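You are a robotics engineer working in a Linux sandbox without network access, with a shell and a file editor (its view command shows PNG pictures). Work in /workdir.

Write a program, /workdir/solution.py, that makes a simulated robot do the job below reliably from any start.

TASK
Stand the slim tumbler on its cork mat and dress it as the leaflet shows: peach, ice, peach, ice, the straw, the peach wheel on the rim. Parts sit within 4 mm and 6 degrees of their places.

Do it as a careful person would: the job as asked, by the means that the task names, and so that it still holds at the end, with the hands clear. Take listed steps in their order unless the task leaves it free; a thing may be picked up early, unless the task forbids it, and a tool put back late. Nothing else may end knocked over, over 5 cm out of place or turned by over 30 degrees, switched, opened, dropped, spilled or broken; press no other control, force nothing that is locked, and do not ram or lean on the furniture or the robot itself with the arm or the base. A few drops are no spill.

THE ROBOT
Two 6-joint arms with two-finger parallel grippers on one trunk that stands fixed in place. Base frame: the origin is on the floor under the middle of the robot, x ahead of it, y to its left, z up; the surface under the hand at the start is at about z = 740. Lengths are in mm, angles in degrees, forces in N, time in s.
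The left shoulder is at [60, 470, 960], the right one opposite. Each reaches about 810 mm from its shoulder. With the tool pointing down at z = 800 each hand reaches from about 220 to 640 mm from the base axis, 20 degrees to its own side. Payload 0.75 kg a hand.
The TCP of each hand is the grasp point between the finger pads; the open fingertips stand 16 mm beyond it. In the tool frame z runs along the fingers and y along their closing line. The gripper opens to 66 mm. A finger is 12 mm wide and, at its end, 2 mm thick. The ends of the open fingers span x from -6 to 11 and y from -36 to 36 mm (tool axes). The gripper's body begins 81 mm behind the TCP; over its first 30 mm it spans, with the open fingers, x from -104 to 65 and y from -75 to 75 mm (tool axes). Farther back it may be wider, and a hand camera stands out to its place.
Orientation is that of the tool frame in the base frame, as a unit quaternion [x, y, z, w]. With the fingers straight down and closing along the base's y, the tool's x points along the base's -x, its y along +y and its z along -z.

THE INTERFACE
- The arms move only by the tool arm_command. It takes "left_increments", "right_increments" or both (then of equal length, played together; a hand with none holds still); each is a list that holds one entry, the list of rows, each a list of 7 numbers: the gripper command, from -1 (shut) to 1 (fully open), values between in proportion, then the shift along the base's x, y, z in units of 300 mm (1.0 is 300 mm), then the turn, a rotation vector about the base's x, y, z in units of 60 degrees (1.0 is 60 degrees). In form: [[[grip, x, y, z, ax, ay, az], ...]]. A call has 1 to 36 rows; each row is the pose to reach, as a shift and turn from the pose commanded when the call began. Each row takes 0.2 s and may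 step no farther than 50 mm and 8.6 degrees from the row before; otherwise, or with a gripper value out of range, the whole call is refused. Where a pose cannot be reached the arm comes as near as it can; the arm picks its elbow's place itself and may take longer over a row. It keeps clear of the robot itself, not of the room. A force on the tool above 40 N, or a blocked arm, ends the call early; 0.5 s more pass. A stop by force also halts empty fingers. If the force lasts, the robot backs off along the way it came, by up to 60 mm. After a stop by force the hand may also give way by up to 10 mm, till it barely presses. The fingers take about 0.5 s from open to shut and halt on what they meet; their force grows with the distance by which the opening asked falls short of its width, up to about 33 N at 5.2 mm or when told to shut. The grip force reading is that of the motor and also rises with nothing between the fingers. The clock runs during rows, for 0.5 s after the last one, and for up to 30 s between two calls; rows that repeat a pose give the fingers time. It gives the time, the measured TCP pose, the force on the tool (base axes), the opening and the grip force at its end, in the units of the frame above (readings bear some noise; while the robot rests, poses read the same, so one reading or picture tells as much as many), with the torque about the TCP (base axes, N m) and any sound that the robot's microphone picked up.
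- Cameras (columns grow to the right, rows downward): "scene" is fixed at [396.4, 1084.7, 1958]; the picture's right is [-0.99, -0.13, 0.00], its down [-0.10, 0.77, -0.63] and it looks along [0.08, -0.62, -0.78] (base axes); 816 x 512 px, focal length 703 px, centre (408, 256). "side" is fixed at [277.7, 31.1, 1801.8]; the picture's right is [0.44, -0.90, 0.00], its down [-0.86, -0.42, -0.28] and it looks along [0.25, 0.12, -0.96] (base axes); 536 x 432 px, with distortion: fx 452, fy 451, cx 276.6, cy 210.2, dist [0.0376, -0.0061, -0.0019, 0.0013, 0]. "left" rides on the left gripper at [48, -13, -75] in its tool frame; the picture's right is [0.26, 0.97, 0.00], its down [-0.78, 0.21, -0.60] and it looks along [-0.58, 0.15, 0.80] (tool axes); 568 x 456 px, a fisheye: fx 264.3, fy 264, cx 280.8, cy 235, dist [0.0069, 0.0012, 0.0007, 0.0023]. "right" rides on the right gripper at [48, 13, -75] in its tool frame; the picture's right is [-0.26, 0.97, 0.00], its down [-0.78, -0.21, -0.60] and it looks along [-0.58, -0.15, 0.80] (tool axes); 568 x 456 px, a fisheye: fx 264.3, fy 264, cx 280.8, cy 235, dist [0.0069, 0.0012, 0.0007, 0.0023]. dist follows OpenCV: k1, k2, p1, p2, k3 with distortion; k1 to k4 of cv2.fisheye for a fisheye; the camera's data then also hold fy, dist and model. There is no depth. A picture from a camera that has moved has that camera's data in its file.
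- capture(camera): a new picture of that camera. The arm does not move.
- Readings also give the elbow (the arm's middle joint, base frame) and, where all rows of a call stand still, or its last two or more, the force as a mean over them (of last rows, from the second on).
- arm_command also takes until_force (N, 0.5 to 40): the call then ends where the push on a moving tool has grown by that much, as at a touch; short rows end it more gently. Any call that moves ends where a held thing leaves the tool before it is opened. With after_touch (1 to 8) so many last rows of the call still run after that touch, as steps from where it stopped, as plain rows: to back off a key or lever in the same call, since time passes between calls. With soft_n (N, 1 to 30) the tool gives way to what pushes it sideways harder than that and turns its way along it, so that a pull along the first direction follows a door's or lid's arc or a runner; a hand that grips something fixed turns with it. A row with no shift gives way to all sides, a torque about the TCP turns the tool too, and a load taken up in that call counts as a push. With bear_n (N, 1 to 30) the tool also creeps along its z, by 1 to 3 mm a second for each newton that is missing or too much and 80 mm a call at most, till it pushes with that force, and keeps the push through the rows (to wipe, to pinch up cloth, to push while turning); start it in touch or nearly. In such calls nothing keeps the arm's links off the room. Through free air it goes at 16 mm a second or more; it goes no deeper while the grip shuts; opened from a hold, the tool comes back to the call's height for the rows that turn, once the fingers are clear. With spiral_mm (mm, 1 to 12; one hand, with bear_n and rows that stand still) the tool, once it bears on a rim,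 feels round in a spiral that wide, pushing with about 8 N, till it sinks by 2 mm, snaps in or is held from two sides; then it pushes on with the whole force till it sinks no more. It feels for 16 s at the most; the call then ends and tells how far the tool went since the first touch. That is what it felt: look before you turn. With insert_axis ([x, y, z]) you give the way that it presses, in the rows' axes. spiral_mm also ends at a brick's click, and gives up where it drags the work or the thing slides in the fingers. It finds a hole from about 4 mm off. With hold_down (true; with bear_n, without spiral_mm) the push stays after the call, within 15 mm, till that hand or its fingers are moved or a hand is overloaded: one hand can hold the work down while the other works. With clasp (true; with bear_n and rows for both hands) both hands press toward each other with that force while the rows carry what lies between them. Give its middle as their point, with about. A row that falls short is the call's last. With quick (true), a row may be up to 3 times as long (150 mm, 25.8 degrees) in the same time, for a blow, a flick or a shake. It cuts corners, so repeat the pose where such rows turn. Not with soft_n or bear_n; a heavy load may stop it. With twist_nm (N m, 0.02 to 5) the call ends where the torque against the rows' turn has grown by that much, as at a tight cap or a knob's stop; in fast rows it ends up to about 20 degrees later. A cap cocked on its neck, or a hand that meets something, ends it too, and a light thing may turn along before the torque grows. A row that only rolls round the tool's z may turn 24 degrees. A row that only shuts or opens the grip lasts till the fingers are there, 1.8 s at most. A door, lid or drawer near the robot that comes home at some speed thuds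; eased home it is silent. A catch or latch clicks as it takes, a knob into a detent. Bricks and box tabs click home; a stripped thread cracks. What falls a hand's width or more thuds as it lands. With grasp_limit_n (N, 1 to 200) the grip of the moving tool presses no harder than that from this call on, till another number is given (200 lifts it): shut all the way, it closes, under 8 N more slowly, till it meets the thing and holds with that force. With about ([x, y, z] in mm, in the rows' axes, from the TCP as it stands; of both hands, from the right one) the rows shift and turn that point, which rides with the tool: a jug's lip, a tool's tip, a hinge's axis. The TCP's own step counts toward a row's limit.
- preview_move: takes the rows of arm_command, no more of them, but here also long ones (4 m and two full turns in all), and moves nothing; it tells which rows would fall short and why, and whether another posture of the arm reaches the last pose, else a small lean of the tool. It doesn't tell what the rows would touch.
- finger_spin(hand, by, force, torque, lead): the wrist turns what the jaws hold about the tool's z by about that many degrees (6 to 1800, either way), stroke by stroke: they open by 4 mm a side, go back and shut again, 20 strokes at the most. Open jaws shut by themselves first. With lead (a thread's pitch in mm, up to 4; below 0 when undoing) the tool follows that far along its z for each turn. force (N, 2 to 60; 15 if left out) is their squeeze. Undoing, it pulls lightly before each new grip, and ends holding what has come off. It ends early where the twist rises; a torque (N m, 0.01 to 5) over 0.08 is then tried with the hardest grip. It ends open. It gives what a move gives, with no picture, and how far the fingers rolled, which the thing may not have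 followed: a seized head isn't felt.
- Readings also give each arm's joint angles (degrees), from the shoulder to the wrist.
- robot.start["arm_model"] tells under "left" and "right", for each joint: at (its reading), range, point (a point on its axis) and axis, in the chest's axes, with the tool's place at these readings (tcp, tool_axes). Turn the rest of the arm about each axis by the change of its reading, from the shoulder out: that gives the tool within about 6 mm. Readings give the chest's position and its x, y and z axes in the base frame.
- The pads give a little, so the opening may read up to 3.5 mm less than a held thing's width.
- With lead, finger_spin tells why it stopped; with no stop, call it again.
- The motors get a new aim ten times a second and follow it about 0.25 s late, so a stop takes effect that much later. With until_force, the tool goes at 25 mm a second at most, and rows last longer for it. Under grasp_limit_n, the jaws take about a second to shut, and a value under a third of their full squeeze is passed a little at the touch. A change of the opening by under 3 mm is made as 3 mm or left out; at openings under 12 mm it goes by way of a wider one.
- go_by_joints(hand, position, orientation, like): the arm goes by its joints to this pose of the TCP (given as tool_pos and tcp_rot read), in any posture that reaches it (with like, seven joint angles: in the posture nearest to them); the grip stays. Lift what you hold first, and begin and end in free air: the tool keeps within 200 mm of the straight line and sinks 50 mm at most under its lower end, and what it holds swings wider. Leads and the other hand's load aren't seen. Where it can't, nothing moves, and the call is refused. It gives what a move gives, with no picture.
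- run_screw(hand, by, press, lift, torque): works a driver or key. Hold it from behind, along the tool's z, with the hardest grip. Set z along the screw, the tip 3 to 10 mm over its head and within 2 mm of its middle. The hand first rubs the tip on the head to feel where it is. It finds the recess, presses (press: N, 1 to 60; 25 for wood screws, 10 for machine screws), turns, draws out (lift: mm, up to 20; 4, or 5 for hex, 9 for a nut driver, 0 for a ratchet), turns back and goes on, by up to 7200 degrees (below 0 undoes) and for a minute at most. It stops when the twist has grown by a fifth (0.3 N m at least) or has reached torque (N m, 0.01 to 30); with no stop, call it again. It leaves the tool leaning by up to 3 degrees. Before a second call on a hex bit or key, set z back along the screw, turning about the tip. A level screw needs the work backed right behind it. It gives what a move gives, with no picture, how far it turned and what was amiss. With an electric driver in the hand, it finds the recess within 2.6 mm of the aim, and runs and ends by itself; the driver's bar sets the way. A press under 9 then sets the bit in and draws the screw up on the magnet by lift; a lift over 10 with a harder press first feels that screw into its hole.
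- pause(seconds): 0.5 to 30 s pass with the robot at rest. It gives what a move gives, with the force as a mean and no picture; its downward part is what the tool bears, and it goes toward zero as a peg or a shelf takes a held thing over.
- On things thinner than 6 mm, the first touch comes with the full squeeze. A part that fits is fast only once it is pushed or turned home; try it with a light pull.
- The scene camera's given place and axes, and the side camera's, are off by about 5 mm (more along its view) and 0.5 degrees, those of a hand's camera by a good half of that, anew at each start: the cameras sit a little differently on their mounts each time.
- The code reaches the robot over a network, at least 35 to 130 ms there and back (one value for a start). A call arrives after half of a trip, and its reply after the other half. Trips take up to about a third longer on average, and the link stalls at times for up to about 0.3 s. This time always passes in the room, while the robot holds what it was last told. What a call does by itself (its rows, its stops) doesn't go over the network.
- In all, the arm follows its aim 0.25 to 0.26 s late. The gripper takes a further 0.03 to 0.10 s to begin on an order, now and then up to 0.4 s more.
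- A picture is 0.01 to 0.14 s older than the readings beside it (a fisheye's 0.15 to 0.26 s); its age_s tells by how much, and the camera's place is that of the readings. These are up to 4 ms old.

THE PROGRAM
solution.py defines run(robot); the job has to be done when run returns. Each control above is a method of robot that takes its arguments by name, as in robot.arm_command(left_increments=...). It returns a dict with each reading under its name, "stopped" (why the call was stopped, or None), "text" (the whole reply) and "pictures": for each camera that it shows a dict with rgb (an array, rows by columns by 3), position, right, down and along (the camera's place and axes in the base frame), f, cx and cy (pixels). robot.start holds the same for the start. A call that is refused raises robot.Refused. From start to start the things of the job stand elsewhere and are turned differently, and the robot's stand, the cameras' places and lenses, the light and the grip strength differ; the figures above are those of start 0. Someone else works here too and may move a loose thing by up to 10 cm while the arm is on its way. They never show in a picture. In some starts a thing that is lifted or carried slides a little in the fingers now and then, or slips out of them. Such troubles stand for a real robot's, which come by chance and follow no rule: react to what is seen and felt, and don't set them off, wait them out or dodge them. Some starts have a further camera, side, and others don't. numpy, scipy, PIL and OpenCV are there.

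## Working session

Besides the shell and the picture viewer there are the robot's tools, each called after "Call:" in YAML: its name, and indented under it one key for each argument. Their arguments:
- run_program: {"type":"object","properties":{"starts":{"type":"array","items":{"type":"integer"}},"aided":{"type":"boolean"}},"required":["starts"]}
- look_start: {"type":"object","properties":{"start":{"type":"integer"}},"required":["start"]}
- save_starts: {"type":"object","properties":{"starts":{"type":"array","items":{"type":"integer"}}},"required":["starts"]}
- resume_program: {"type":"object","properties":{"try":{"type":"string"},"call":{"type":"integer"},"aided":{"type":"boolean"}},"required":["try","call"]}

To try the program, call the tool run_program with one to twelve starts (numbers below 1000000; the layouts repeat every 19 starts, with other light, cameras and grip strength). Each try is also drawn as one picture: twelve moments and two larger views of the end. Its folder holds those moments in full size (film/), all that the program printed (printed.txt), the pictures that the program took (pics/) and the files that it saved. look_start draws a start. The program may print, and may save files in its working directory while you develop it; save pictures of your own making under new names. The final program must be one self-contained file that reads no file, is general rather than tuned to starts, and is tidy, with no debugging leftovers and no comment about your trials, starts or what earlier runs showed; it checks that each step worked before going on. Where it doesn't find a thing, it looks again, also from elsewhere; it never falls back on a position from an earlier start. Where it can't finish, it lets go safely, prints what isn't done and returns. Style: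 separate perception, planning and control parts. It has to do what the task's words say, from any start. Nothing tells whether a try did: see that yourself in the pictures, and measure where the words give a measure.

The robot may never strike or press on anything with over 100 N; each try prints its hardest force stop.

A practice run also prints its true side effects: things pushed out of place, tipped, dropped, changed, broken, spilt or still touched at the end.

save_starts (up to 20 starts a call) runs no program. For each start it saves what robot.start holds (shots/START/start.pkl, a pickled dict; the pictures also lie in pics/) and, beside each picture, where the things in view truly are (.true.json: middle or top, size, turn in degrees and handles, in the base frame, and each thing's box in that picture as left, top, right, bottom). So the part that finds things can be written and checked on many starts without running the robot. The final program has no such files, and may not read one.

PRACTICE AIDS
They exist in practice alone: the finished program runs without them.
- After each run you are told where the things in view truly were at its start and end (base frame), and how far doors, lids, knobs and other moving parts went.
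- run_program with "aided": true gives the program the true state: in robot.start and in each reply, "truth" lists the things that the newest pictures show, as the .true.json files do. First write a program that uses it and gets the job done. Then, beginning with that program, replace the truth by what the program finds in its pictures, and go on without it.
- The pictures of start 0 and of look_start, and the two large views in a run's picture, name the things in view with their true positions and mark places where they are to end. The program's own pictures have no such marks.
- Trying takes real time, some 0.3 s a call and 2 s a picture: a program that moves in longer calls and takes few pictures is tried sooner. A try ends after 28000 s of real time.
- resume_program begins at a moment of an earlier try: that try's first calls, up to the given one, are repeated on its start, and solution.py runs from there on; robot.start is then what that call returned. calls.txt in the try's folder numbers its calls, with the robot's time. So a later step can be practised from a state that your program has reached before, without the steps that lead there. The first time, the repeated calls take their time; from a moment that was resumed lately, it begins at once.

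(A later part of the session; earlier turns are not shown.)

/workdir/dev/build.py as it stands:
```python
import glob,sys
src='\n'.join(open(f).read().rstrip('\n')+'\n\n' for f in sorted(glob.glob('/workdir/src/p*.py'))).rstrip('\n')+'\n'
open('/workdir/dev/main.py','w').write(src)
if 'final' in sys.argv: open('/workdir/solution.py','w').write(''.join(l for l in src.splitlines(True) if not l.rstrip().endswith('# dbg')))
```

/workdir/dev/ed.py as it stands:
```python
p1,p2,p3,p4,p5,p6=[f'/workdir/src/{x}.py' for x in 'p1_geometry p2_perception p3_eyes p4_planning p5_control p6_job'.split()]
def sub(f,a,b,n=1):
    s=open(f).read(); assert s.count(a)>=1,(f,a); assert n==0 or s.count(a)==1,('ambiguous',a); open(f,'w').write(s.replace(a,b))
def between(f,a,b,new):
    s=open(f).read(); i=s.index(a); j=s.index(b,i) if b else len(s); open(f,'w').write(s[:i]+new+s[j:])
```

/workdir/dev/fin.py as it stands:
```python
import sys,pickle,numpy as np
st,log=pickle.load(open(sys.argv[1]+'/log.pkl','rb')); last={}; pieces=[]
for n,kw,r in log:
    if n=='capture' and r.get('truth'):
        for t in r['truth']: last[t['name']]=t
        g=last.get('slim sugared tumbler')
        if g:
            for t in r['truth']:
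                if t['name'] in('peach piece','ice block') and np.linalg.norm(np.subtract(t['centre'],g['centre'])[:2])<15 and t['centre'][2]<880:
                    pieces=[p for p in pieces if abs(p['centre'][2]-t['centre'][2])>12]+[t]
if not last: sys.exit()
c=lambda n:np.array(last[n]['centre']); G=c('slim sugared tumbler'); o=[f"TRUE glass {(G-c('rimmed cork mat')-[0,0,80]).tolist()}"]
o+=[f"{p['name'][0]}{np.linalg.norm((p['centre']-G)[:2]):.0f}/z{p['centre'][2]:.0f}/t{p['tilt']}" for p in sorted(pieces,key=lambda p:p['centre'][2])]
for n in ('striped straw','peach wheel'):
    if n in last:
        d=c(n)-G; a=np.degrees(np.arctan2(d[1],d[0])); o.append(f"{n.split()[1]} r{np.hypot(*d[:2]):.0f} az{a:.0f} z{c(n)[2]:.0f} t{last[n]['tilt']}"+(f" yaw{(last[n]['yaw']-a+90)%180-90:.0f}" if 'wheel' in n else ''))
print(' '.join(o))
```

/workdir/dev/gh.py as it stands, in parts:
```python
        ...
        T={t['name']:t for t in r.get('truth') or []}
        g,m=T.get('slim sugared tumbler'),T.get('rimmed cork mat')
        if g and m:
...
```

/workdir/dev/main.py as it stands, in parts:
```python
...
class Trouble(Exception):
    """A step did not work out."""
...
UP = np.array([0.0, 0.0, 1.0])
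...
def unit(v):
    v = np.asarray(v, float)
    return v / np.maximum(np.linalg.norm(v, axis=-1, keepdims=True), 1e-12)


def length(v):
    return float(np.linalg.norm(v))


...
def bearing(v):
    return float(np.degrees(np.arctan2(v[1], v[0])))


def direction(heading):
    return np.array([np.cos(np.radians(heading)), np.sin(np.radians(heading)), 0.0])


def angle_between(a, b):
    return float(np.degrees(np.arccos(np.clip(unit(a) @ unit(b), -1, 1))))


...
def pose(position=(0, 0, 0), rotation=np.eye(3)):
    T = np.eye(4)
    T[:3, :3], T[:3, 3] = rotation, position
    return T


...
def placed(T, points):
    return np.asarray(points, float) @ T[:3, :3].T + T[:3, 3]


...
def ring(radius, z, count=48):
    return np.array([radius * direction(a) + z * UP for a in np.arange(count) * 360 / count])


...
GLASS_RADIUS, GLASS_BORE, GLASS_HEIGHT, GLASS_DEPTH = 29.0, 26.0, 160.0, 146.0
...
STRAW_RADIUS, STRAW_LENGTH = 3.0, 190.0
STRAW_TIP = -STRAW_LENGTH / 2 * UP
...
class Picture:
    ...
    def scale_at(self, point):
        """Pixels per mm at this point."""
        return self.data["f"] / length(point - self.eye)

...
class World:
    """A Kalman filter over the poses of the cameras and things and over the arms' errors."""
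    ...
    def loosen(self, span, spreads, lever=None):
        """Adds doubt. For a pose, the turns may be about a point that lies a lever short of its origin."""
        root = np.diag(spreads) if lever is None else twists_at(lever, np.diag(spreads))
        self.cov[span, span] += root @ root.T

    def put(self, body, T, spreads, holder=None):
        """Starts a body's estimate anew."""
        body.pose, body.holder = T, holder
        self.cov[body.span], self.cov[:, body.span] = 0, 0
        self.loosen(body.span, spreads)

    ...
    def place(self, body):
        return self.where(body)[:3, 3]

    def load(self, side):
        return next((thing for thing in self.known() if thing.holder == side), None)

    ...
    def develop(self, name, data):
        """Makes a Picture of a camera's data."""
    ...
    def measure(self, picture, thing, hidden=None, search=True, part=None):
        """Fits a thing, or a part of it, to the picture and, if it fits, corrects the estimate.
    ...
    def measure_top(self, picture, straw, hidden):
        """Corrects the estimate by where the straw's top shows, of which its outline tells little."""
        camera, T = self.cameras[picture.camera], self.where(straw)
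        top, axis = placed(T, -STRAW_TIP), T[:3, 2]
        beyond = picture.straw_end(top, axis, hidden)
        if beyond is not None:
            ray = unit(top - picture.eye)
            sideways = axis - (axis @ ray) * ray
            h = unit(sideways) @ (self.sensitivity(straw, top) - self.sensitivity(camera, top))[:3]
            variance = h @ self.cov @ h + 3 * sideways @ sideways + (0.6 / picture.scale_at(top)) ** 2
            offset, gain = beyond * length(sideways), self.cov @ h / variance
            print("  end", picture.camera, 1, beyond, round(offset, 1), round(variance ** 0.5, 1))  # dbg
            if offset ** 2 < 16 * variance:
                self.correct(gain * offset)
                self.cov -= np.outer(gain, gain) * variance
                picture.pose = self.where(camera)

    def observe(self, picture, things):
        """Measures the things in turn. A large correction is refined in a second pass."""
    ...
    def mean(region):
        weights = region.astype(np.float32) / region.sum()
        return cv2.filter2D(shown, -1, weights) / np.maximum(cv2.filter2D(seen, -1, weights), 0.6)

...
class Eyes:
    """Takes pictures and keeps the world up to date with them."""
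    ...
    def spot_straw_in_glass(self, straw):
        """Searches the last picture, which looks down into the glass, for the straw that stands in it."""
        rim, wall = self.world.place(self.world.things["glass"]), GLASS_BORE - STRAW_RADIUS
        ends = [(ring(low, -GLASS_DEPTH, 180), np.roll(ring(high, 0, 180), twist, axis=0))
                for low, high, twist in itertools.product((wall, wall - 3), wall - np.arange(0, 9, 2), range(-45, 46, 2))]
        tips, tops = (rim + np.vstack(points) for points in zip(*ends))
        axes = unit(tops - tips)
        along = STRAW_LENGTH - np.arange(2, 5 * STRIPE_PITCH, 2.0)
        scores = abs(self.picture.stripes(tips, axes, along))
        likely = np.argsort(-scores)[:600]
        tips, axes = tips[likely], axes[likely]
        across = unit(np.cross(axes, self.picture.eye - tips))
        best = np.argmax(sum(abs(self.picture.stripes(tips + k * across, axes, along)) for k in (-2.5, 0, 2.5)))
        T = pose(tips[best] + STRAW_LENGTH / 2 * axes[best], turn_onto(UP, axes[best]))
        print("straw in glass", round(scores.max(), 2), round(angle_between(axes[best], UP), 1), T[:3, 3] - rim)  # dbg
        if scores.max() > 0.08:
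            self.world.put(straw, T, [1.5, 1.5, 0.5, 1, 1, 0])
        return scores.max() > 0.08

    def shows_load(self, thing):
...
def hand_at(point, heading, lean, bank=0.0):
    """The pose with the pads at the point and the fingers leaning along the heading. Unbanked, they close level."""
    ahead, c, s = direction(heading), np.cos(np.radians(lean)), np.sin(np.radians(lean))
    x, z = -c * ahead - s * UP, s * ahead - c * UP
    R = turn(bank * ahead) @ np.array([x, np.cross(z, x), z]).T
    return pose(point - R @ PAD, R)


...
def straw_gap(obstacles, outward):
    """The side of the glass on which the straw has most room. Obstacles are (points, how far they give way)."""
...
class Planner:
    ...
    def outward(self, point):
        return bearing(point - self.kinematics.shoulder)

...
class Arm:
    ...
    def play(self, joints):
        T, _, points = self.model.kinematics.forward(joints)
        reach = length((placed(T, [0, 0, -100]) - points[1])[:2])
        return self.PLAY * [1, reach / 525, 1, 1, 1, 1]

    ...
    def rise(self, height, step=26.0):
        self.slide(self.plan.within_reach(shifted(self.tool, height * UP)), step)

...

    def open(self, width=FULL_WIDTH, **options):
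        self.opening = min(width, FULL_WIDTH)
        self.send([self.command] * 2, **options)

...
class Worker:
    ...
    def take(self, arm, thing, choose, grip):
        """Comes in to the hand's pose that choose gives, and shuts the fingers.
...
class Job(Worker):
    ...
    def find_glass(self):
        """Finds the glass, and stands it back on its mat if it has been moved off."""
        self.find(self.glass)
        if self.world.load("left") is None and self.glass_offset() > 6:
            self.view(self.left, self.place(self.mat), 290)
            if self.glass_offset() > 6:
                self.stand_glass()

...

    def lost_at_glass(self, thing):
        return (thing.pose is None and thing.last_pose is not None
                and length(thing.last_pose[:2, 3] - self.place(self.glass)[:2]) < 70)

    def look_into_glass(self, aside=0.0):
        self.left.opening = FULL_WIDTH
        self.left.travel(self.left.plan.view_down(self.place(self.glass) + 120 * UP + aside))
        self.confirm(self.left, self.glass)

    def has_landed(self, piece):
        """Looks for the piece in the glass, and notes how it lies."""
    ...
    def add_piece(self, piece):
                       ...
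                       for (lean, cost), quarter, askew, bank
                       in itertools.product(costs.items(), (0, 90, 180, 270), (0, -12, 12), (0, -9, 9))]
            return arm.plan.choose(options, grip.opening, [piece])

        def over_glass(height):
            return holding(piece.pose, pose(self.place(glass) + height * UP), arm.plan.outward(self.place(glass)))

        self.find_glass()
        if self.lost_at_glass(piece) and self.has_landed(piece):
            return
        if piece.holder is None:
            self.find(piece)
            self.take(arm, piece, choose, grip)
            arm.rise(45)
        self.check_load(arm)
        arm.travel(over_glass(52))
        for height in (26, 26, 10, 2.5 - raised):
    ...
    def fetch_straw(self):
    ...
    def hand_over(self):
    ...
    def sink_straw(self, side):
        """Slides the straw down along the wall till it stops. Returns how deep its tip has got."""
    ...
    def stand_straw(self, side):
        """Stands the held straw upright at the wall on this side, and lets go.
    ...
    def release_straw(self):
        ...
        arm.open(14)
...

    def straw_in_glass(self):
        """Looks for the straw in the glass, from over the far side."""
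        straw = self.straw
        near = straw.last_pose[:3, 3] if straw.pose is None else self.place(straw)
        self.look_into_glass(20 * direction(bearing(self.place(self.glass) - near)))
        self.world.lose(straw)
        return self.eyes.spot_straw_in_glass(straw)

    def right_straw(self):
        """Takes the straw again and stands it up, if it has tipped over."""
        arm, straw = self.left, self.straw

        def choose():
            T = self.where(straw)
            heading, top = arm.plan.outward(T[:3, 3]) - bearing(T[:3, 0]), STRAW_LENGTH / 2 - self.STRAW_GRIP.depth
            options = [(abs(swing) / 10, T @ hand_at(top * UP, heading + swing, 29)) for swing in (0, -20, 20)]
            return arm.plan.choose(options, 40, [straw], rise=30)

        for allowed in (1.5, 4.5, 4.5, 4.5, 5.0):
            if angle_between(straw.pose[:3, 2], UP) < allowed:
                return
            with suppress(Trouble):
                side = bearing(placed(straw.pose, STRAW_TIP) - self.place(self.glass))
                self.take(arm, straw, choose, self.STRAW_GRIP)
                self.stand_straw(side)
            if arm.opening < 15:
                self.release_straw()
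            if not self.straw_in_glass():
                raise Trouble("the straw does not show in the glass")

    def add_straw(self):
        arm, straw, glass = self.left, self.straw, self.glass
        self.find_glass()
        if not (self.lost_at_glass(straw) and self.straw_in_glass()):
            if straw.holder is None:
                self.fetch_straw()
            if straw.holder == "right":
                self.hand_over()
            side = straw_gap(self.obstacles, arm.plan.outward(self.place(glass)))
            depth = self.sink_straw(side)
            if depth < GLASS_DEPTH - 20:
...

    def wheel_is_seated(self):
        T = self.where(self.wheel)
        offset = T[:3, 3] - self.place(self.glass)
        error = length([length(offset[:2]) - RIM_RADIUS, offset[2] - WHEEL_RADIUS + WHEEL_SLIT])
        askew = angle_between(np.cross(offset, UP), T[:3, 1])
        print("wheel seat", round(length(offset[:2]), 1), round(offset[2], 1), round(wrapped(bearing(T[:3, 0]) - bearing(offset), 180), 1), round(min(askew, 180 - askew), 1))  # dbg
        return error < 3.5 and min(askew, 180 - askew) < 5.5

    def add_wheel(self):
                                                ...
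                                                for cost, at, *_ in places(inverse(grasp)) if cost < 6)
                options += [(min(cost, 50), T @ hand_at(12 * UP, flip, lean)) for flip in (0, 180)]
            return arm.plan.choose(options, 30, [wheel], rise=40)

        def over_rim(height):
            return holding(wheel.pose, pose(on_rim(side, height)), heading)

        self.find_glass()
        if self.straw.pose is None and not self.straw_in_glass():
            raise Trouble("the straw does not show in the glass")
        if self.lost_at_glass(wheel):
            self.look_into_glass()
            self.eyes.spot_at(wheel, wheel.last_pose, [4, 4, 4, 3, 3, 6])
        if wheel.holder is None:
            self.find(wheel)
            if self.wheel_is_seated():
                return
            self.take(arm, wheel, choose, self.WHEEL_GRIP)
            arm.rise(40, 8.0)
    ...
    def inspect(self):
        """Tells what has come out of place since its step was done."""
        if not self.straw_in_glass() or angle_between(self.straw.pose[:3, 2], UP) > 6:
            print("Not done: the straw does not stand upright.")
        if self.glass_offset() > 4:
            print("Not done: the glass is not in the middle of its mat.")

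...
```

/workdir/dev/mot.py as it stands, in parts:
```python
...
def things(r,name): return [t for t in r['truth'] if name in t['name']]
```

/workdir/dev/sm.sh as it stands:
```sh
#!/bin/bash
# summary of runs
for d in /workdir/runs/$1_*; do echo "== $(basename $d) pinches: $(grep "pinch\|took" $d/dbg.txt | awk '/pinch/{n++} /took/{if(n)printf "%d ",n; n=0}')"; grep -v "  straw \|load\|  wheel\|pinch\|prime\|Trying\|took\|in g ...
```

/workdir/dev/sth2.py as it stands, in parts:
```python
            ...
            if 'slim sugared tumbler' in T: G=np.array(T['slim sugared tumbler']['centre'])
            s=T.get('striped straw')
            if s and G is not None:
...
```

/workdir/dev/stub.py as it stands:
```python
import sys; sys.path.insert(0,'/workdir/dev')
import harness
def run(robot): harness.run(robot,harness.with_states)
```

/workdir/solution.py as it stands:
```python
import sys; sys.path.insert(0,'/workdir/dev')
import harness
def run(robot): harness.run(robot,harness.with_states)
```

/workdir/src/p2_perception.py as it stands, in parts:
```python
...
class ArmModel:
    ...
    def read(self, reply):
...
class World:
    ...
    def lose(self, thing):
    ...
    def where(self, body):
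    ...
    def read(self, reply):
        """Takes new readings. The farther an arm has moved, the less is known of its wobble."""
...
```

```bash
cd /workdir/dev && cat > t38.py <<'EOF'
from replay import *
import harness,io
out=[]
def hook(m,r):
    orig=m.Eyes.spot_straw_in_glass
    def f(e,straw):
        b=io.BytesIO()
        class P(pickle.Pickler):
            def persistent_id(s,o):
                if isinstance(o,m.Kind):
                    for k in harness.KINDS:
                        if o is getattr(m,k): return k
        P(b).dump(e.world)
        T={t['name']:t for t in r.truth}
        out.append((run,r.k,b.getvalue(),e.picture.data,T.get('striped straw'),T.get('slim sugared tumbler')))
        return orig(e,straw)
    m.Eyes.spot_straw_in_glass=f
    m.World.observe=m.World.observe.__closure__[[c for c in m.World.observe.__code__.co_freevars].index('orig')].cell_contents
for run in sys.argv[2:]: play(run,False,True,hook)
pickle.dump(out,open(sys.argv[1],'wb')); print(len(out))
EOF
export PYTHONHASHSEED=1; (python t38.py ../tmp/s1.pkl 60/24 60/25 60/26 60/27 60/28 60/29 60/30 60/31 & python t38.py ../tmp/s2.pkl 59/13 59/16 59/18 59/19 59/20 59/21 59/22 59/23; wait)
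cat > e9.py <<'EOF'
from ed import *
sub(p2,"""            variance = h @ self.cov @ h + 3 * sideways @ sideways + (0.6 / picture.scale_at(top)) ** 2
""","""            variance = h @ self.cov @ h + ((1 + 8 / picture.scale_at(top) ** 2) * length(sideways)) ** 2 + 0.1
""")
sub(p3,"""        if scores.max() > 0.08:
            self.world.put(straw, T, [1.5, 1.5, 0.5, 1, 1, 0])
        return scores.max() > 0.08
""","""        if scores.max() < 0.08:
            return False
        self.world.put(straw, T, [1.2, 1.2, 0.3, 0, 0, 0])
        self.world.loosen(straw.span, [0, 0, 0, 1.5, 1.5, 0], T[:3, 3] - tips[best])
        self.world.measure(self.picture, straw, search=False)
        return True
""")
EOF
python e9.py; python build.py
cat > t39.py <<'EOF'
import pickle,io,numpy as np,sys
import main as m
np.set_printoptions(precision=1,suppress=True)
msg=[]; m.print=lambda *a:msg.append(a)
class U(pickle.Unpickler):
    def persistent_load(s,k): return getattr(m,k)
E=[];o=[]
for f in ('s1','s2'):
  for run,k,b,data,s,g in pickle.load(open(f'/workdir/tmp/{f}.pkl','rb')):
    W=U(io.BytesIO(b)).load(); e=m.Eyes(None,W); e.picture=W.develop('left',data); st=W.things['straw']; msg.clear()
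    if not e.spot_straw_in_glass(st) or not s: print(run,k,'none'); continue
    c=st.pose[:3,3]-W.place(W.things['glass']); t=np.array(s['centre'])-g['centre']; u=m.unit(t*[1,1,0])
    lean=m.angle_between(st.pose[:3,2],m.UP); end=[a[3] for a in msg if a[0]=='  end']
    E.append((s['tilt'],msg[0][2],lean,(msg[0][3]-t)@u,(c-t)@u))
    o.append(f"{run}@{k} t{s['tilt']} {msg[0][2]}>{lean:.1f} e{end[0] if end else ''}")
print('; '.join(o)); E=np.array(E)
for j in (1,2): print('lean err',(E[:,j]-E[:,0]).mean().round(2),(E[:,j]-E[:,0]).std().round(2),'r err',E[:,j+2].mean().round(2),E[:,j+2].std().round(2))
EOF
python t39.py
```

```text
21
28
60/24@352 t3 1.2>1.2 e; 60/24@413 t5 5.3>5.1 e-0.75; 60/25@359 t2 1.9>2.1 e-0.75; 60/25@398 t1 0.9>0.7 e0.75; 60/25@452 t0 0.3>0.2 e-2.25; 60/26@507 t0 0.9>0.5 e-2.5; 60/26@584 t0 0.9>0.4 e-2.0; 60/27@355 t5 5.6>5.8 e3.0; 60/27@392 t8 7.6>7.6 e2.75; 60/27@427 t6 6.4>6.2 e0.75; 60/27@457 t1 1.2>1.2 e; 60/27@516 t12 10.5>10.5 e; 60/28@362 t2 2.4>2.1 e-0.25; 60/28@420 t0 0.3>0.5 e0.0; 60/28@473 t0 0.3>0.4 e1.25; 60/29@390 t1 1.2>1.0 e; 60/29@441 t0 1.6>0.8 e; 60/30@330 t1 1.2>0.8 e; 60/30@384 t1 1.2>1.1 e; 60/31@314 t1 1.2>0.6 e-8.75; 60/31@386 t0 1.2>0.6 e-4.75; 59/13@350 t5 4.5>4.3 e-3.25; 59/13@384 t2 1.2>1.0 e; 59/13@447 t7 7.6>7.1 e-0.25; 59/16@336 t6 6.4>6.6 e-2.25; 59/16@377 t0 0.3>0.4 e-2.25; 59/16@433 t0 0.3>0.3 e-3.25; 59/18@331 t6 5.3>5.3 e; 59/18@359 t5 6.1>5.9 e; 59/18@394 t9 9.7>9.8 e; 59/18@426 t11 11.2>11.1 e2.75; 59/18@455 t1 1.2>1.0 e; 59/18@511 t0 0.9>0.9 e; 59/19@415 t0 0.3>0.3 e; 59/19@473 t0 0.3>0.0 e-1.75; 59/20@512 t2 1.9>1.9 e; 59/20@539 t3 1.8>1.8 e; 59/20@602 t0 0.9>1.2 e6.0; 59/21@347 t9 8.7>8.7 e-0.75; 59/21@376 t11 10.7>10.9 e-1.75; 59/21@407 t5 5.9>5.6 e; 59/21@436 t9 9.7>9.8 e; 59/21@470 t2 1.5>1.4 e-2.75;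 59/21@535 t2 1.5>1.5 e-0.25; 59/22@390 t10 9.2>9.3 e-2.75; 59/22@440 t1 0.9>0.7 e-0.75; 59/22@498 t0 0.3>0.4 e-1.25; 59/23@363 t0 0.3>0.1 e; 59/23@476 t0 0.3>0.5 e
lean err 0.15 0.66 r err 0.59 0.78
lean err 0.05 0.62 r err 0.59 0.83
```

```bash
cd /workdir/dev && cat > e10.py <<'EOF'
from ed import *
between(p6,"    def lost_at_glass","    def look_into_glass",'''    def left_at_glass(self, thing):
        """Whether the thing was let go of, or last seen, at the glass."""
        T = thing.last_pose if thing.pose is None else thing.pose
        return thing.holder is None and T is not None and length(T[:2, 3] - self.place(self.glass)[:2]) < 70

''')
sub(p6,"if self.lost_at_glass(piece) and self.has_landed(piece):","if piece.pose is None and self.left_at_glass(piece) and self.has_landed(piece):")
sub(p6,"        if self.lost_at_glass(wheel):","        if wheel.pose is None and self.left_at_glass(wheel):")
between(p6,"    def straw_in_glass","    def wheel_is_seated",'''    def straw_in_glass(self):
        """Looks for the straw in the glass from over the far side. A second look from aside shows all its lean."""
        straw = self.straw
        self.world.lose(straw)
        far = bearing(self.place(self.glass) - straw.last_pose[:3, 3])
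        self.look_into_glass(20 * direction(far))
        if self.eyes.spot_straw_in_glass(straw):
            self.look_into_glass(20 * direction(far + 100))
            print("lean", round(angle_between(straw.pose[:3, 2], UP), 1), round(straw.fit.support, 2))  # dbg
        return straw.pose is not None

    def straw_lean(self):
        if not self.straw_in_glass():
            raise Trouble("the straw does not show in the glass")
        return angle_between(self.straw.pose[:3, 2], UP)

    def right_straw(self):
        """Stands the straw up again till it stays so. The tip is moved in turns toward where it fell."""
        arm, straw = self.left, self.straw

        def choose():
            T = self.where(straw)
            heading, top = arm.plan.outward(T[:3, 3]) - bearing(T[:3, 0]), STRAW_LENGTH / 2 - self.STRAW_GRIP.depth
            options = [(abs(swing) / 10, T @ hand_at(top * UP, heading + swing, 29)) for swing in (0, -20, 20)]
            return arm.plan.choose(options, 40, [straw], rise=30)

        for allowed, height in zip((1.5, 1.5, 1.8, 2.5, 3.5, 4.5, 4.5, 5.0), itertools.cycle((30, 60, 0, 90))):
            if self.straw_lean() < allowed:
                arm.wait(20)
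                if self.straw_lean() < allowed:
                    return
            side = bearing(placed(straw.pose, STRAW_TIP + height * UP) - self.place(self.glass))
            with suppress(Trouble):
                self.take(arm, straw, choose, self.STRAW_GRIP)
                self.stand_straw(side)
            if arm.opening < 15:
                self.release_straw()

    def add_straw(self):
        arm, straw, glass = self.left, self.straw, self.glass
        self.find_glass()
        if not (self.left_at_glass(straw) and self.straw_in_glass()):
            if straw.holder is None:
                self.fetch_straw()
            if straw.holder == "right":
                self.hand_over()
            side = straw_gap(self.obstacles, arm.plan.outward(self.place(glass)))
            depth = self.sink_straw(side)
            if depth < GLASS_DEPTH - 20:
                self.obstacles.append((ring(4, -depth) + GLASS_BORE * direction(side), 0.0))
                arm.rise(depth + 20, 10.0)
                raise Trouble("a piece is in the straw's way")
            self.stand_straw(side)
        self.right_straw()
        self.done.add(straw)

''')
sub(p6,"""        if self.straw.pose is None and not self.straw_in_glass():
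            raise Trouble("the straw does not show in the glass")
""","""        if self.straw.pose is None:
            self.straw_lean()
""")
sub(p6,"""        if not self.straw_in_glass() or angle_between(self.straw.pose[:3, 2], UP) > 6:""","""        if self.straw_lean() > 6:""")
sub(p5,"""    def open(self""","""    def wait(self, seconds):
        self.world.read(self.robot.pause(seconds=seconds))

    def open(self""")
sub(p6,"""        print("wheel seat",""","""        if error < 20: print("wheel seat",""")
EOF
python e10.py; python build.py; grep -n "lost_at" ../src/*; cd ..; cp dev/stub.py solution.py
```

```text
(no output)
```

Call:
run_program:
  starts: [24,27,28,20,32,33]
  aided: true

```text
start 24: the program ran to its end; ended at 507 s after 405 calls; force stops 0; side effects: none; picture: runs/061_start24/film.png
truly, at the start (base frame, mm): rimmed cork mat middle [565.0, 268.0, 745.0], turned -121.0 degrees; slim sugared tumbler middle [495.0, 384.0, 820.0], turned -97.0 degrees; peach piece middle [399.0, 113.0, 764.0], turned -114.0 degrees; ice block middle [565.0, 588.0, 760.0], turned -127.0 degrees; peach piece middle [413.0, 47.0, 764.0], turned -134.0 degrees; ice block middle [523.0, 546.0, 760.0], turned -141.0 degrees; peach wheel middle [357.0, 13.0, 786.0], turned -126.0 degrees; striped straw middle [569.0, -178.0, 841.0], turned -77.0 degrees; garnish board middle [387.0, 54.0, 761.0], turned -126.0 degrees; wooden straw stand middle [566.0, -177.0, 765.0], turned -77.0 degrees; steel ice pan middle [546.0, 566.0, 746.0], turned -135.0 degrees
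truly, at the end (base frame, mm): rimmed cork mat middle [565.0, 268.0, 745.0], turned -121.0 degrees; slim sugared tumbler middle [565.0, 269.0, 825.0], turned -107.0 degrees; peach piece middle [571.0, 267.0, 830.0], turned -117.0 degrees; ice block middle [559.0, 272.0, 802.0], turned 126.0 degrees; peach piece middle [560.0, 265.0, 773.0], turned -42.0 degrees; ice block middle [571.0, 265.0, 862.0], turned 154.0 degrees; peach wheel middle [545.0, 250.0, 909.0], turned 45.0 degrees; striped straw middle [579.0, 285.0, 854.0], turned 56.0 degrees; steel ice pan middle [546.0, 566.0, 746.0], turned -135.0 degrees; peach cube middle [349.0, -549.0, 753.0], turned -105.0 degrees; wooden straw stand middle [567.0, -177.0, 765.0], turned -77.0 degrees; cocktail cherry middle [396.0, -561.0, 753.0], turned -78.0 degrees; square fruit dish middle [366.0, -579.0, 746.0], turned -105.0 degrees; peach cube middle [383.0, -609.0, 753.0], turned -87.0 degrees
calls 405 pics 108 cpu 31

start 27: the program ran to its end; ended at 575 s after 424 calls; force stops 0; side effects: none; picture: runs/061_start27/film.png
truly, at the start (base frame, mm): rimmed cork mat middle [598.0, 261.0, 745.0], turned -119.0 degrees; slim sugared tumbler middle [560.0, 422.0, 820.0], turned -118.0 degrees; peach piece middle [488.0, 103.0, 764.0], turned -122.0 degrees; ice block middle [691.0, 567.0, 760.0], turned -117.0 degrees; peach piece middle [492.0, 36.0, 764.0], turned -142.0 degrees; ice block middle [657.0, 519.0, 760.0], turned -131.0 degrees; peach wheel middle [432.0, 10.0, 786.0], turned -134.0 degrees; striped straw middle [484.0, -99.0, 841.0], turned -116.0 degrees; wooden straw stand middle [482.0, -97.0, 765.0], turned -115.0 degrees; garnish board middle [467.0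, 46.0, 761.0], turned -134.0 degrees
truly, at the end (base frame, mm): rimmed cork mat middle [598.0, 261.0, 745.0], turned -119.0 degrees; slim sugared tumbler middle [598.0, 261.0, 825.0], turned -135.0 degrees; peach piece middle [603.0, 265.0, 833.0], turned -111.0 degrees; ice block middle [600.0, 257.0, 803.0], turned -154.0 degrees; peach piece middle [601.0, 259.0, 773.0], turned -114.0 degrees; ice block middle [602.0, 266.0, 864.0], turned -112.0 degrees; peach wheel middle [624.0, 267.0, 909.0], turned 12.0 degrees; striped straw middle [575.0, 257.0, 854.0], turned -12.0 degrees; peach cube middle [349.0, -548.0, 753.0], turned -105.0 degrees; cocktail cherry middle [396.0, -561.0, 753.0], turned -78.0 degrees; wooden straw stand middle [484.0, -97.0, 765.0], turned -115.0 degrees; square fruit dish middle [366.0, -579.0, 746.0], turned -105.0 degrees; peach cube middle [384.0, -609.0, 753.0], turned -87.0 degrees; steel ice pan middle [676.0, 543.0, 746.0], turned -125.0 degrees
calls 424 pics 117 cpu 37

start 28: the program ran to its end; ended at 645 s after 507 calls; force stops 0; side effects: none; picture: runs/061_start28/film.png
truly, at the start (base frame, mm): rimmed cork mat middle [556.0, 233.0, 745.0], turned -69.0 degrees; slim sugared tumbler middle [545.0, 398.0, 820.0], turned -106.0 degrees; peach piece middle [396.0, 159.0, 764.0], turned -88.0 degrees; ice block middle [692.0, 527.0, 760.0], turned -137.0 degrees; peach piece middle [438.0, 106.0, 764.0], turned -108.0 degrees; ice block middle [643.0, 493.0, 760.0], turned -151.0 degrees; peach wheel middle [403.0, 51.0, 786.0], turned -100.0 degrees; striped straw middle [595.0, -93.0, 841.0], turned -82.0 degrees; garnish board middle [412.0, 101.0, 761.0], turned -100.0 degrees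; wooden straw stand middle [593.0, -92.0, 765.0], turned -82.0 degrees
truly, at the end (base frame, mm): rimmed cork mat middle [555.0, 234.0, 745.0], turned -69.0 degrees; slim sugared tumbler middle [556.0, 234.0, 825.0], turned -122.0 degrees; peach piece middle [549.0, 236.0, 830.0], turned -21.0 degrees; ice block middle [561.0, 232.0, 862.0], turned 148.0 degrees; peach piece middle [550.0, 234.0, 773.0], turned -10.0 degrees; ice block middle [562.0, 232.0, 802.0], turned -93.0 degrees; peach wheel middle [552.0, 261.0, 909.0], turned -82.0 degrees; striped straw middle [547.0, 213.0, 854.0], turned -124.0 degrees; peach cube middle [349.0, -548.0, 753.0], turned -105.0 degrees; cocktail cherry middle [396.0, -561.0, 753.0], turned -78.0 degrees; square fruit dish middle [366.0, -579.0, 746.0], turned -105.0 degrees; peach cube middle [384.0, -609.0, 753.0], turned -87.0 degrees; steel ice pan middle [670.0, 509.0, 746.0], turned -145.0 degrees; wooden straw stand middle [595.0, -93.0, 765.0], turned -82.0 degrees
[129] Trying again, as the glass is not where it was.
[152] Trying again, as the glass is not where it was.
calls 507 pics 137 cpu 41

start 20: the program ran to its end; ended at 966 s after 689 calls; force stops 0; side effects: none; picture: runs/061_start20/film.png
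truly, at the start (base frame, mm): rimmed cork mat middle [581.0, 267.0, 745.0], turned -120.0 degrees; slim sugared tumbler middle [449.0, 379.0, 820.0], turned -112.0 degrees; peach piece middle [429.0, 144.0, 764.0], turned -115.0 degrees; ice block middle [605.0, 595.0, 760.0], turned -78.0 degrees; peach piece middle [442.0, 78.0, 764.0], turned -135.0 degrees; ice block middle [609.0, 535.0, 760.0], turned -92.0 degrees; peach wheel middle [387.0, 45.0, 786.0], turned -127.0 degrees; striped straw middle [571.0, -100.0, 841.0], turned -68.0 degrees; garnish board middle [416.0, 85.0, 761.0], turned -127.0 degrees; wooden straw stand middle [568.0, -100.0, 765.0], turned -68.0 degrees
truly, at the end (base frame, mm): rimmed cork mat middle [581.0, 267.0, 745.0], turned -121.0 degrees; slim sugared tumbler middle [582.0, 265.0, 825.0], turned -120.0 degrees; peach piece middle [582.0, 272.0, 830.0], turned -89.0 degrees; ice block middle [580.0, 271.0, 861.0], turned -108.0 degrees; peach piece middle [583.0, 266.0, 773.0], turned -171.0 degrees; ice block middle [588.0, 262.0, 802.0], turned 157.0 degrees; peach wheel middle [509.0, 363.0, 745.0], turned 61.0 degrees; striped straw middle [576.0, 244.0, 854.0], turned -98.0 degrees; peach cube middle [349.0, -549.0, 753.0], turned -105.0 degrees; cocktail cherry middle [396.0, -561.0, 753.0], turned -78.0 degrees; steel ice pan middle [610.0, 567.0, 746.0], turned -86.0 degrees; square fruit dish middle [366.0, -579.0, 746.0], turned -105.0 degrees; peach cube middle [383.0, -609.0, 753.0], turned -87.0 degrees; wooden straw stand middle [568.0, -100.0, 765.0], turned -68.0 degrees
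  STOP stopped in row 1 (left hand): the held thing left the tool; the commanded pose is now the measured one
[381] Trying again, as the left arm was stopped: stopped in row 1 (left hand): the held thing left the tool; the commanded pose is now the measured one.
[553] Trying again, as the glass is not where it was.
[562] Trying again, as the wheel has slipped out of the fingers.
[590] Trying again, as the wheel is not to be found.
[618] Trying again, as the wheel is not to be found.
[656] Trying again, as the wheel is not to be found.
[678] Trying again, as the glass has gone.
[685] Trying again, as no pose is in reach and clear.
[685] Trying again, as no pose is in reach and clear.
[685] Not done: the wheel, the last look
calls 689 pics 201 cpu 81

start 32: the program ran to its end; ended at 878 s after 703 calls; force stops 0; side effects: none; picture: runs/061_start32/film.png
truly, at the start (base frame, mm): rimmed cork mat middle [545.0, 230.0, 745.0], turned -102.0 degrees; slim sugared tumbler middle [651.0, 373.0, 820.0], turned -78.0 degrees; peach piece middle [421.0, 115.0, 764.0], turned -111.0 degrees; ice block middle [672.0, 588.0, 760.0], turned -81.0 degrees; peach piece middle [438.0, 50.0, 764.0], turned -131.0 degrees; ice block middle [672.0, 529.0, 760.0], turned -95.0 degrees; peach wheel middle [384.0, 13.0, 786.0], turned -123.0 degrees; striped straw middle [499.0, -150.0, 841.0], turned -106.0 degrees; garnish board middle [412.0, 55.0, 761.0], turned -123.0 degrees; wooden straw stand middle [497.0, -148.0, 765.0], turned -106.0 degrees
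truly, at the end (base frame, mm): rimmed cork mat middle [545.0, 229.0, 745.0], turned -102.0 degrees; slim sugared tumbler middle [542.0, 229.0, 825.0], turned -94.0 degrees; peach piece middle [545.0, 236.0, 834.0], turned -127.0 degrees; ice block middle [544.0, 236.0, 864.0], turned -114.0 degrees; peach piece middle [549.0, 227.0, 773.0], turned -2.0 degrees; ice block middle [540.0, 230.0, 804.0], turned -106.0 degrees; peach wheel middle [541.0, 256.0, 909.0], turned -89.0 degrees; striped straw middle [530.0, 210.0, 854.0], turned 138.0 degrees; wooden straw stand middle [498.0, -148.0, 765.0], turned -106.0 degrees; peach cube middle [349.0, -549.0, 753.0], turned -105.0 degrees; cocktail cherry middle [396.0, -561.0, 753.0], turned -78.0 degrees; square fruit dish middle [366.0, -579.0, 746.0], turned -105.0 degrees; peach cube middle [383.0, -609.0, 753.0], turned -87.0 degrees; steel ice pan middle [674.0, 560.0, 746.0], turned -89.0 degrees
  STOP stopped in row 2 (left hand): the held thing left the tool; the commanded pose is now the measured one
[332] Trying again, as the left arm was stopped: stopped in row 2 (left hand): the held thing left the tool; the commanded pose is now the measured one.
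calls 703 pics 172 cpu 54

start 33: the program ran to its end; ended at 740 s after 591 calls; force stops 0; side effects: none; picture: runs/061_start33/film.png
truly, at the start (base frame, mm): rimmed cork mat middle [592.0, 264.0, 745.0], turned -87.0 degrees; slim sugared tumbler middle [541.0, 417.0, 820.0], turned -96.0 degrees; peach piece middle [425.0, 105.0, 764.0], turned -127.0 degrees; ice block middle [592.0, 606.0, 760.0], turned -116.0 degrees; peach piece middle [425.0, 38.0, 764.0], turned -147.0 degrees; ice block middle [559.0, 556.0, 760.0], turned -130.0 degrees; peach wheel middle [363.0, 17.0, 786.0], turned -139.0 degrees; striped straw middle [525.0, -192.0, 841.0], turned -84.0 degrees; garnish board middle [401.0, 50.0, 761.0], turned -139.0 degrees; wooden straw stand middle [523.0, -190.0, 765.0], turned -84.0 degrees; steel ice pan middle [578.0, 581.0, 746.0], turned -124.0 degrees
truly, at the end (base frame, mm): rimmed cork mat middle [592.0, 264.0, 745.0], turned -87.0 degrees; slim sugared tumbler middle [593.0, 264.0, 825.0], turned -111.0 degrees; peach piece middle [587.0, 267.0, 831.0], turned -120.0 degrees; ice block middle [599.0, 266.0, 803.0], turned -169.0 degrees; peach piece middle [598.0, 266.0, 773.0], turned -12.0 degrees; ice block middle [586.0, 267.0, 862.0], turned 155.0 degrees; peach wheel middle [586.0, 290.0, 909.0], turned -75.0 degrees; striped straw middle [603.0, 246.0, 854.0], turned -99.0 degrees; wooden straw stand middle [523.0, -190.0, 765.0], turned -84.0 degrees; peach cube middle [349.0, -549.0, 753.0], turned -105.0 degrees; steel ice pan middle [578.0, 581.0, 746.0], turned -124.0 degrees; cocktail cherry middle [396.0, -561.0, 753.0], turned -78.0 degrees; square fruit dish middle [366.0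, -579.0, 746.0], turned -105.0 degrees; peach cube middle [383.0, -609.0, 753.0], turned -87.0 degrees
calls 591 pics 130 cpu 44
```

```bash
cd /workdir; ./dev/sm.sh 061 | sed 's/\[[0-9]*\] end [^;]*;//g; s/\[[0-9]*\] straw in glass [^;]*;//g'; python dev/sth2.py 061 | sed 's/\( H([^)]*)t[0-9]* | 0s([^)]*)t[0-9]*\)\1\+/\1/g' | cut -c1-600
```

```text
== 061_start20 pinches: 1 1 1 1 
[43] glass offset [-0.3 -0.8 -0.8];[327] gap 260.0 [ 5.1 4.9 10.9 8.2];[380] stand 260 27 -50;[382] gap 260.0 [ 5.1 4.9 10.9 8.2];[432] stand 260 27 -50;[446] lean 8.1 0.25;[471] stand -112 29 -60;[483] lean 0.7 0.76;[488] lean 1.4 0.63;[556] gone straw 0.21;[561] lean 0.3 0.52;[566] gone board 0.49;[571] gone board 0.44;[582] gone board 0.3;[597] gone board 0.43;[604] gone board 0.45;[608] gone glass 0.46;[620] gone straw 0.22;[625] lean 0.5 0.59;[632] gone board 0.48;[637] gone board 0.45;[648] gone board 0.4;[663] gone board 0.4;[674] gone glass 0.44;[676] gone board 0.1;[680] gone straw 0.29;[685] lean 0.4 0.65;[685] Not done: the wheel, the last look;
TRUE glass [1.0, -2.0, 0.0] p1/z773/t92 i7/z802/t90 p7/z830/t9 i6/z861/t11 straw r22 az-106 z854 t0 wheel r122 az127 z745 t90 yaw-66
== 061_start24 pinches: 1 1 1 
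[41] glass offset [-0.4 -0.1 -0.1];[284] gap 48.0 [10.8 5. 6. 4.1];[326] stand 48 -28 40;[343] lean 0.6 0.53;[348] lean 0.3 0.45;[397] wheel seat 27.2 3.8 0.9 0.9;[401] lean 0.4 0.47;
TRUE glass [0.0, 1.0, 0.0] p6/z773/t91 i7/z802/t98 p6/z830/t16 i7/z862/t11 straw r21 az49 z854 t0 wheel r28 az-136 z909 t0 yaw1
== 061_start27 pinches: 1 1 1 1 
[37] glass offset [-1. 0.3 -0.9];[268] gap 188.0 [ 7. 6.6 12.5 7.1];[312] stand 188 -20 10;[324] lean 2.5 0.63;[345] stand -168 -24 10;[358] lean 0.2 0.68;[363] lean 0.5 0.52;[416] wheel seat 27.4 3.5 -0.6 0.6;[420] lean 0.2 0.68;
TRUE glass [0.0, 0.0, 0.0] p4/z773/t91 i4/z803/t170 p6/z833/t7 i6/z864/t2 straw r23 az-170 z854 t0 wheel r27 az13 z909 t0 yaw-1
== 061_start28 pinches: 1 1 1 1 
[40] glass offset [ 0. 1.4 -0.9];[198] glass offset [ 0.5 0.6 -0.6];[290] gone stand 0.93;[343] gap 252.0 [4.3 7.2 5.1 5.6];[384] stand 252 21 -60;[397] lean 7.0 0.45;[414] stand -115 27 -60;[429] lean 0.3 0.58;[434] lean 0.8 0.48;[499] wheel seat 27.1 3.3 0.6 0.6;[503] lean 0.7 0.42;
TRUE glass [1.0, 0.0, 0.0] p6/z773/t91 i6/z802/t95 p7/z830/t17 i5/z862/t17 straw r23 az-113 z854 t0 wheel r27 az98 z909 t0 yaw-0
== 061_start32 pinches: 1 1 3 1 1 1 1 1 
[43] glass offset [-1.6 -0.4 -0.8];[285] gap 232.0 [ 5.4 4.6 11.5 9.2];[333] gap 232.0 [ 5.4 4.6 11.5 9.2];[382] stand 232 -20 60;[395] lean 2.1 0.73;[442] stand -122 -27 60;[464] lean 5.5 0.75;[487] stand -94 26 -40;[501] lean 10.4 0.51;[524] stand -94 25 -20;[538] lean 11.7 0.58;[560] stand -138 -30 60;[575] lean 3.8 0.77;[598] stand -127 -22 60;[613] lean 0.8 0.88;[618] lean 0.8 0.82;[695] wheel seat 27.5 3.7 -2.2 2.2;[699] lean 1.4 0.62;
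TRUE glass [-3.0, 0.0, 0.0] p7/z773/t0 i2/z804/t7 p8/z834/t5 i7/z864/t6 straw r22 az-122 z854 t0 wheel r27 az92 z909 t0 yaw-1
== 061_start33 pinches: 2 1 4 2 1 
[41] glass offset [ 1.4 -1.1 0.1];[306] gap 272.0 [9.6 4.8 6.4 3.9];[362] stand 272 25 -40;[376] lean 0.7 0.5;[381] lean 1.7 0.32;[424] stand -86 22 -40;[446] lean 1.3 0.49;[451] lean 1.8 0.47;[490] stand -84 21 -40;[513] lean 1.4 0.58;[518] lean 0.4 0.49;[583] wheel seat 27.2 3.3 0.1 0.1;[587] lean 4.1 0.64;
TRUE glass [1.0, 0.0, 0.0] p5/z773/t0 i6/z803/t88 p7/z831/t11 i8/z862/t16 straw r21 az-61 z854 t5 wheel r27 az105 z909 t0 yaw-0
061_start20 H(21,-104,29)t1 | 0s(20,-110,29)t2 2s(21,-139,28)t8 H(21,-139,28)t8 | 0s(21,-139,28)t8 H(22,-112,29)t1 | 0s(22,-108,29)t0 2s(22,-106,29)t0 H(22,-106,29)t0 | 0s(22,-106,29)t0
061_start24 H(21,51,32)t1 | 0s(22,43,29)t1 2s(21,47,29)t0 85s(22,47,29)t0 86s(21,49,29)t0 88s(22,47,29)t0 89s(21,49,29)t0
061_start27 H(20,-171,29)t2 | 0s(21,-175,29)t3 H(21,-175,29)t3 | 0s(21,-175,29)t3 H(23,-170,29)t0 | 0s(23,-170,29)t0 96s(22,-170,29)t0 98s(22,-170,30)t1 99s(22,-170,29)t0 101s(23,-170,29)t0
061_start28 H(19,-108,29)t1 | 0s(20,-117,29)t2 2s(21,-139,28)t7 H(21,-115,29)t1 | 0s(23,-113,29)t0 H(23,-113,29)t0 | 0s(23,-113,29)t0 44s(22,-111,29)t0 46s(23,-113,29)t0 47s(22,-111,29)t0 48s(23,-113,29)t0 49s(22,-111,29)t0 50s(23,-113,29)t0
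061_start32 H(21,-127,29)t2 | 0s(21,-127,29)t2 H(21,-127,30)t2 | 0s(21,-127,29)t2 H(21,-127,29)t2 | 0s(21,-127,29)t2 H(21,-119,31)t1 | 0s(21,-127,29)t3 2s(20,-87,28)t6 H(22,-95,29)t1 | 0s(17,-123,29)t5 2s(19,-144,28)t10 H(19,-144,28)t10 | 0s(19,-144,28)t10 H(22,-90,29)t1 | 0s(22,-85,29)t0 2s(18,-139,27)t11 H(18,-139,27)t11 | 0s(18,-139,27)t11 H(20,-131,29)t2 | 0s(21,-139,29)t3 H(22,-124,29)t0 | 0s(22,-124,29)t1 2s(22,-120,29)t0 H(22,-120,29)t0 | 0s(22,-120,29)t0 40s(22,-124,29)t0 41s(22,-122,29)t0 42s(22,-124,29)t0 42s(22,-120,29)t0 44s(22,-122,29)t0 45s(22,-124,29)t0 48s(21,-121,29)t1 49s(22,
061_start33 H(22,-87,30)t1 | 0s(20,-84,29)t2 2s(22,-93,29)t0 H(21,-90,29)t1 | 0s(21,-90,29)t0 H(21,-90,29)t1 | 0s(21,-90,29)t1 H(21,-87,30)t1 | 0s(20,-87,29)t0 H(22,-85,30)t0 | 0s(20,-84,29)t1 2s(22,-90,29)t1 H(22,-87,29)t1 | 0s(22,-87,29)t0 H(20,-81,32)t2 | 0s(21,-76,29)t3 94s(20,-63,29)t5 101s(19,-62,29)t5 102s(20,-63,29)t5 103s(20,-60,29)t5 104s(21,-61,29)t5 107s(19,-62,29)t5 108s(21,-61,29)t5
```

```bash
cd /workdir/dev && cat > lg.py <<'EOF'
import pickle,sys,glob,numpy as np
a=sys.argv[1].split('/'); d=glob.glob(f'/workdir/runs/{int(a[0]):03d}_start{a[1]}')[0]
st,log=pickle.load(open(d+'/log.pkl','rb')); side=sys.argv[5] if len(sys.argv)>5 else 'left'
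for k in range(int(sys.argv[2])-1,int(sys.argv[3])):
    n,kw,r=log[k]
    if isinstance(r,tuple): print(k+1,r); continue
    rows=(kw.get(side+'_increments') or [[]])[0]
    print(k+1,n[:3],len(rows) or '',rows and round((rows[0][0]+1)*33,2) or '',r.get('t',''),r.get(side+'_grip_width',''),r.get(side+'_finger_force',''),np.round(r.get(side+'_tool_pos',[])).astype(int).tolist(),[(np.array(t['centre'],int).tolist(),t['tilt']) for t in r.get('truth') or [] if sys.argv[4] in t['name']],(r.get('stopped') or '')[:60],r.get('sound') or '')
EOF
python lg.py 61/20 374 384 striped; python lg.py 61/20 545 563 wheel; python lg.py 61/32 327 335 striped
```

```text
374 arm 3 5.85 454.1 5.8 1.8 [576, 251, 961] [([575, 244, 864], 1)]  
375 cap      [] [([575, 244, 864], 1)]  
376 arm 3 5.85 455.6 5.8 2.3 [576, 251, 951] [([574, 244, 854], 1)]  
377 cap      [] [([574, 244, 854], 1)]  
378 arm 2 5.85 456.8 6.0 3.2 [577, 251, 951] [([575, 244, 854], 1)]  
379 arm 2 5.85 457.8 6.0 2.7 [576, 252, 948] [([574, 245, 854], 1)]  
380 cap      [] [([574, 245, 854], 1)]  
381 arm 19 5.85 459.4 5.8 2.5 [575, 252, 947] [([574, 245, 854], 1)] stopped in row 1 (left hand): the held thing left the tool;  
382 cap      [] [([574, 245, 854], 1)]  
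383 cap      [] [([574, 245, 854], 1)]  
384 arm 10 5.85 462.5 5.5 1.1 [579, 250, 1112] [([580, 242, 1019], 3)]  
545 cap      [] [([385, 47, 821], 0)]  
546 arm 24 9.85 681.7 9.6 1.4 [581, 294, 982] [([580, 291, 951], 1)]  
547 cap      [] [([580, 291, 951], 1)]  
548 arm 6 9.85 683.8 9.6 1.2 [576, 293, 971] [([575, 291, 940], 1)]  
549 arm 2 9.85 684.8 9.6 1.4 [574, 293, 965] [([572, 291, 935], 1)]  
550 arm 2 9.85 685.8 9.6 1.1 [573, 294, 965] [([572, 291, 935], 1)]  
551 arm 2 9.85 686.8 9.6 1.9 [578, 293, 966] [([576, 290, 936], 1)]  
552 arm 2 9.85 687.8 9.6 1.5 [576, 294, 965] [([575, 291, 935], 1)]  
553 cap      [] [([575, 291, 935], 1)]  
554 cap      [] [([575, 291, 935], 1)]  
555 arm 17 9.85 692.4 9.6 0.8 [498, 297, 1049] [([499, 298, 1023], 3)]  
556 cap      [] [([499, 298, 1023], 3)]  
557 cap      [] [([499, 298, 1023], 3)]  
558 arm 23 66.0 698.5 66.0 0.1 [618, 324, 954] [([509, 363, 745], 90)]  
559 cap      [] [([509, 363, 745], 90)]  
560 arm 6 66.0 702.1 66.0 0.2 [608, 307, 956] [([509, 363, 745], 90)]  
561 cap      [] [([509, 363, 745], 90)]  
562 cap      [] [([509, 363, 745], 90)]  
563 arm 7 66.0 704.7 66.0 0.0 [601, 304, 948] [([509, 363, 745], 90)]  
327 arm 3 5.85 395.5 5.9 2.3 [527, 218, 959] [([529, 212, 866], 1)]  
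328 cap      [] [([529, 212, 866], 1)]  
329 arm 4 5.85 397.1 5.9 2.4 [527, 216, 947] [([529, 212, 854], 1)]  
330 cap      [] [([529, 212, 854], 1)]  
331 arm 2 5.85 398.4 6.1 2.9 [528, 216, 946] [([529, 212, 854], 1)]  
332 arm 2 5.85 400.1 5.9 1.9 [527, 217, 943] [([529, 212, 854], 1)] stopped in row 2 (left hand): the held thing left the tool;  
333 cap      [] [([529, 212, 854], 1)]  
334 cap      [] [([529, 212, 854], 1)]  
335 arm 10 5.85 403.2 5.6 1.4 [530, 218, 1110] [([531, 209, 1021], 4)]  
```

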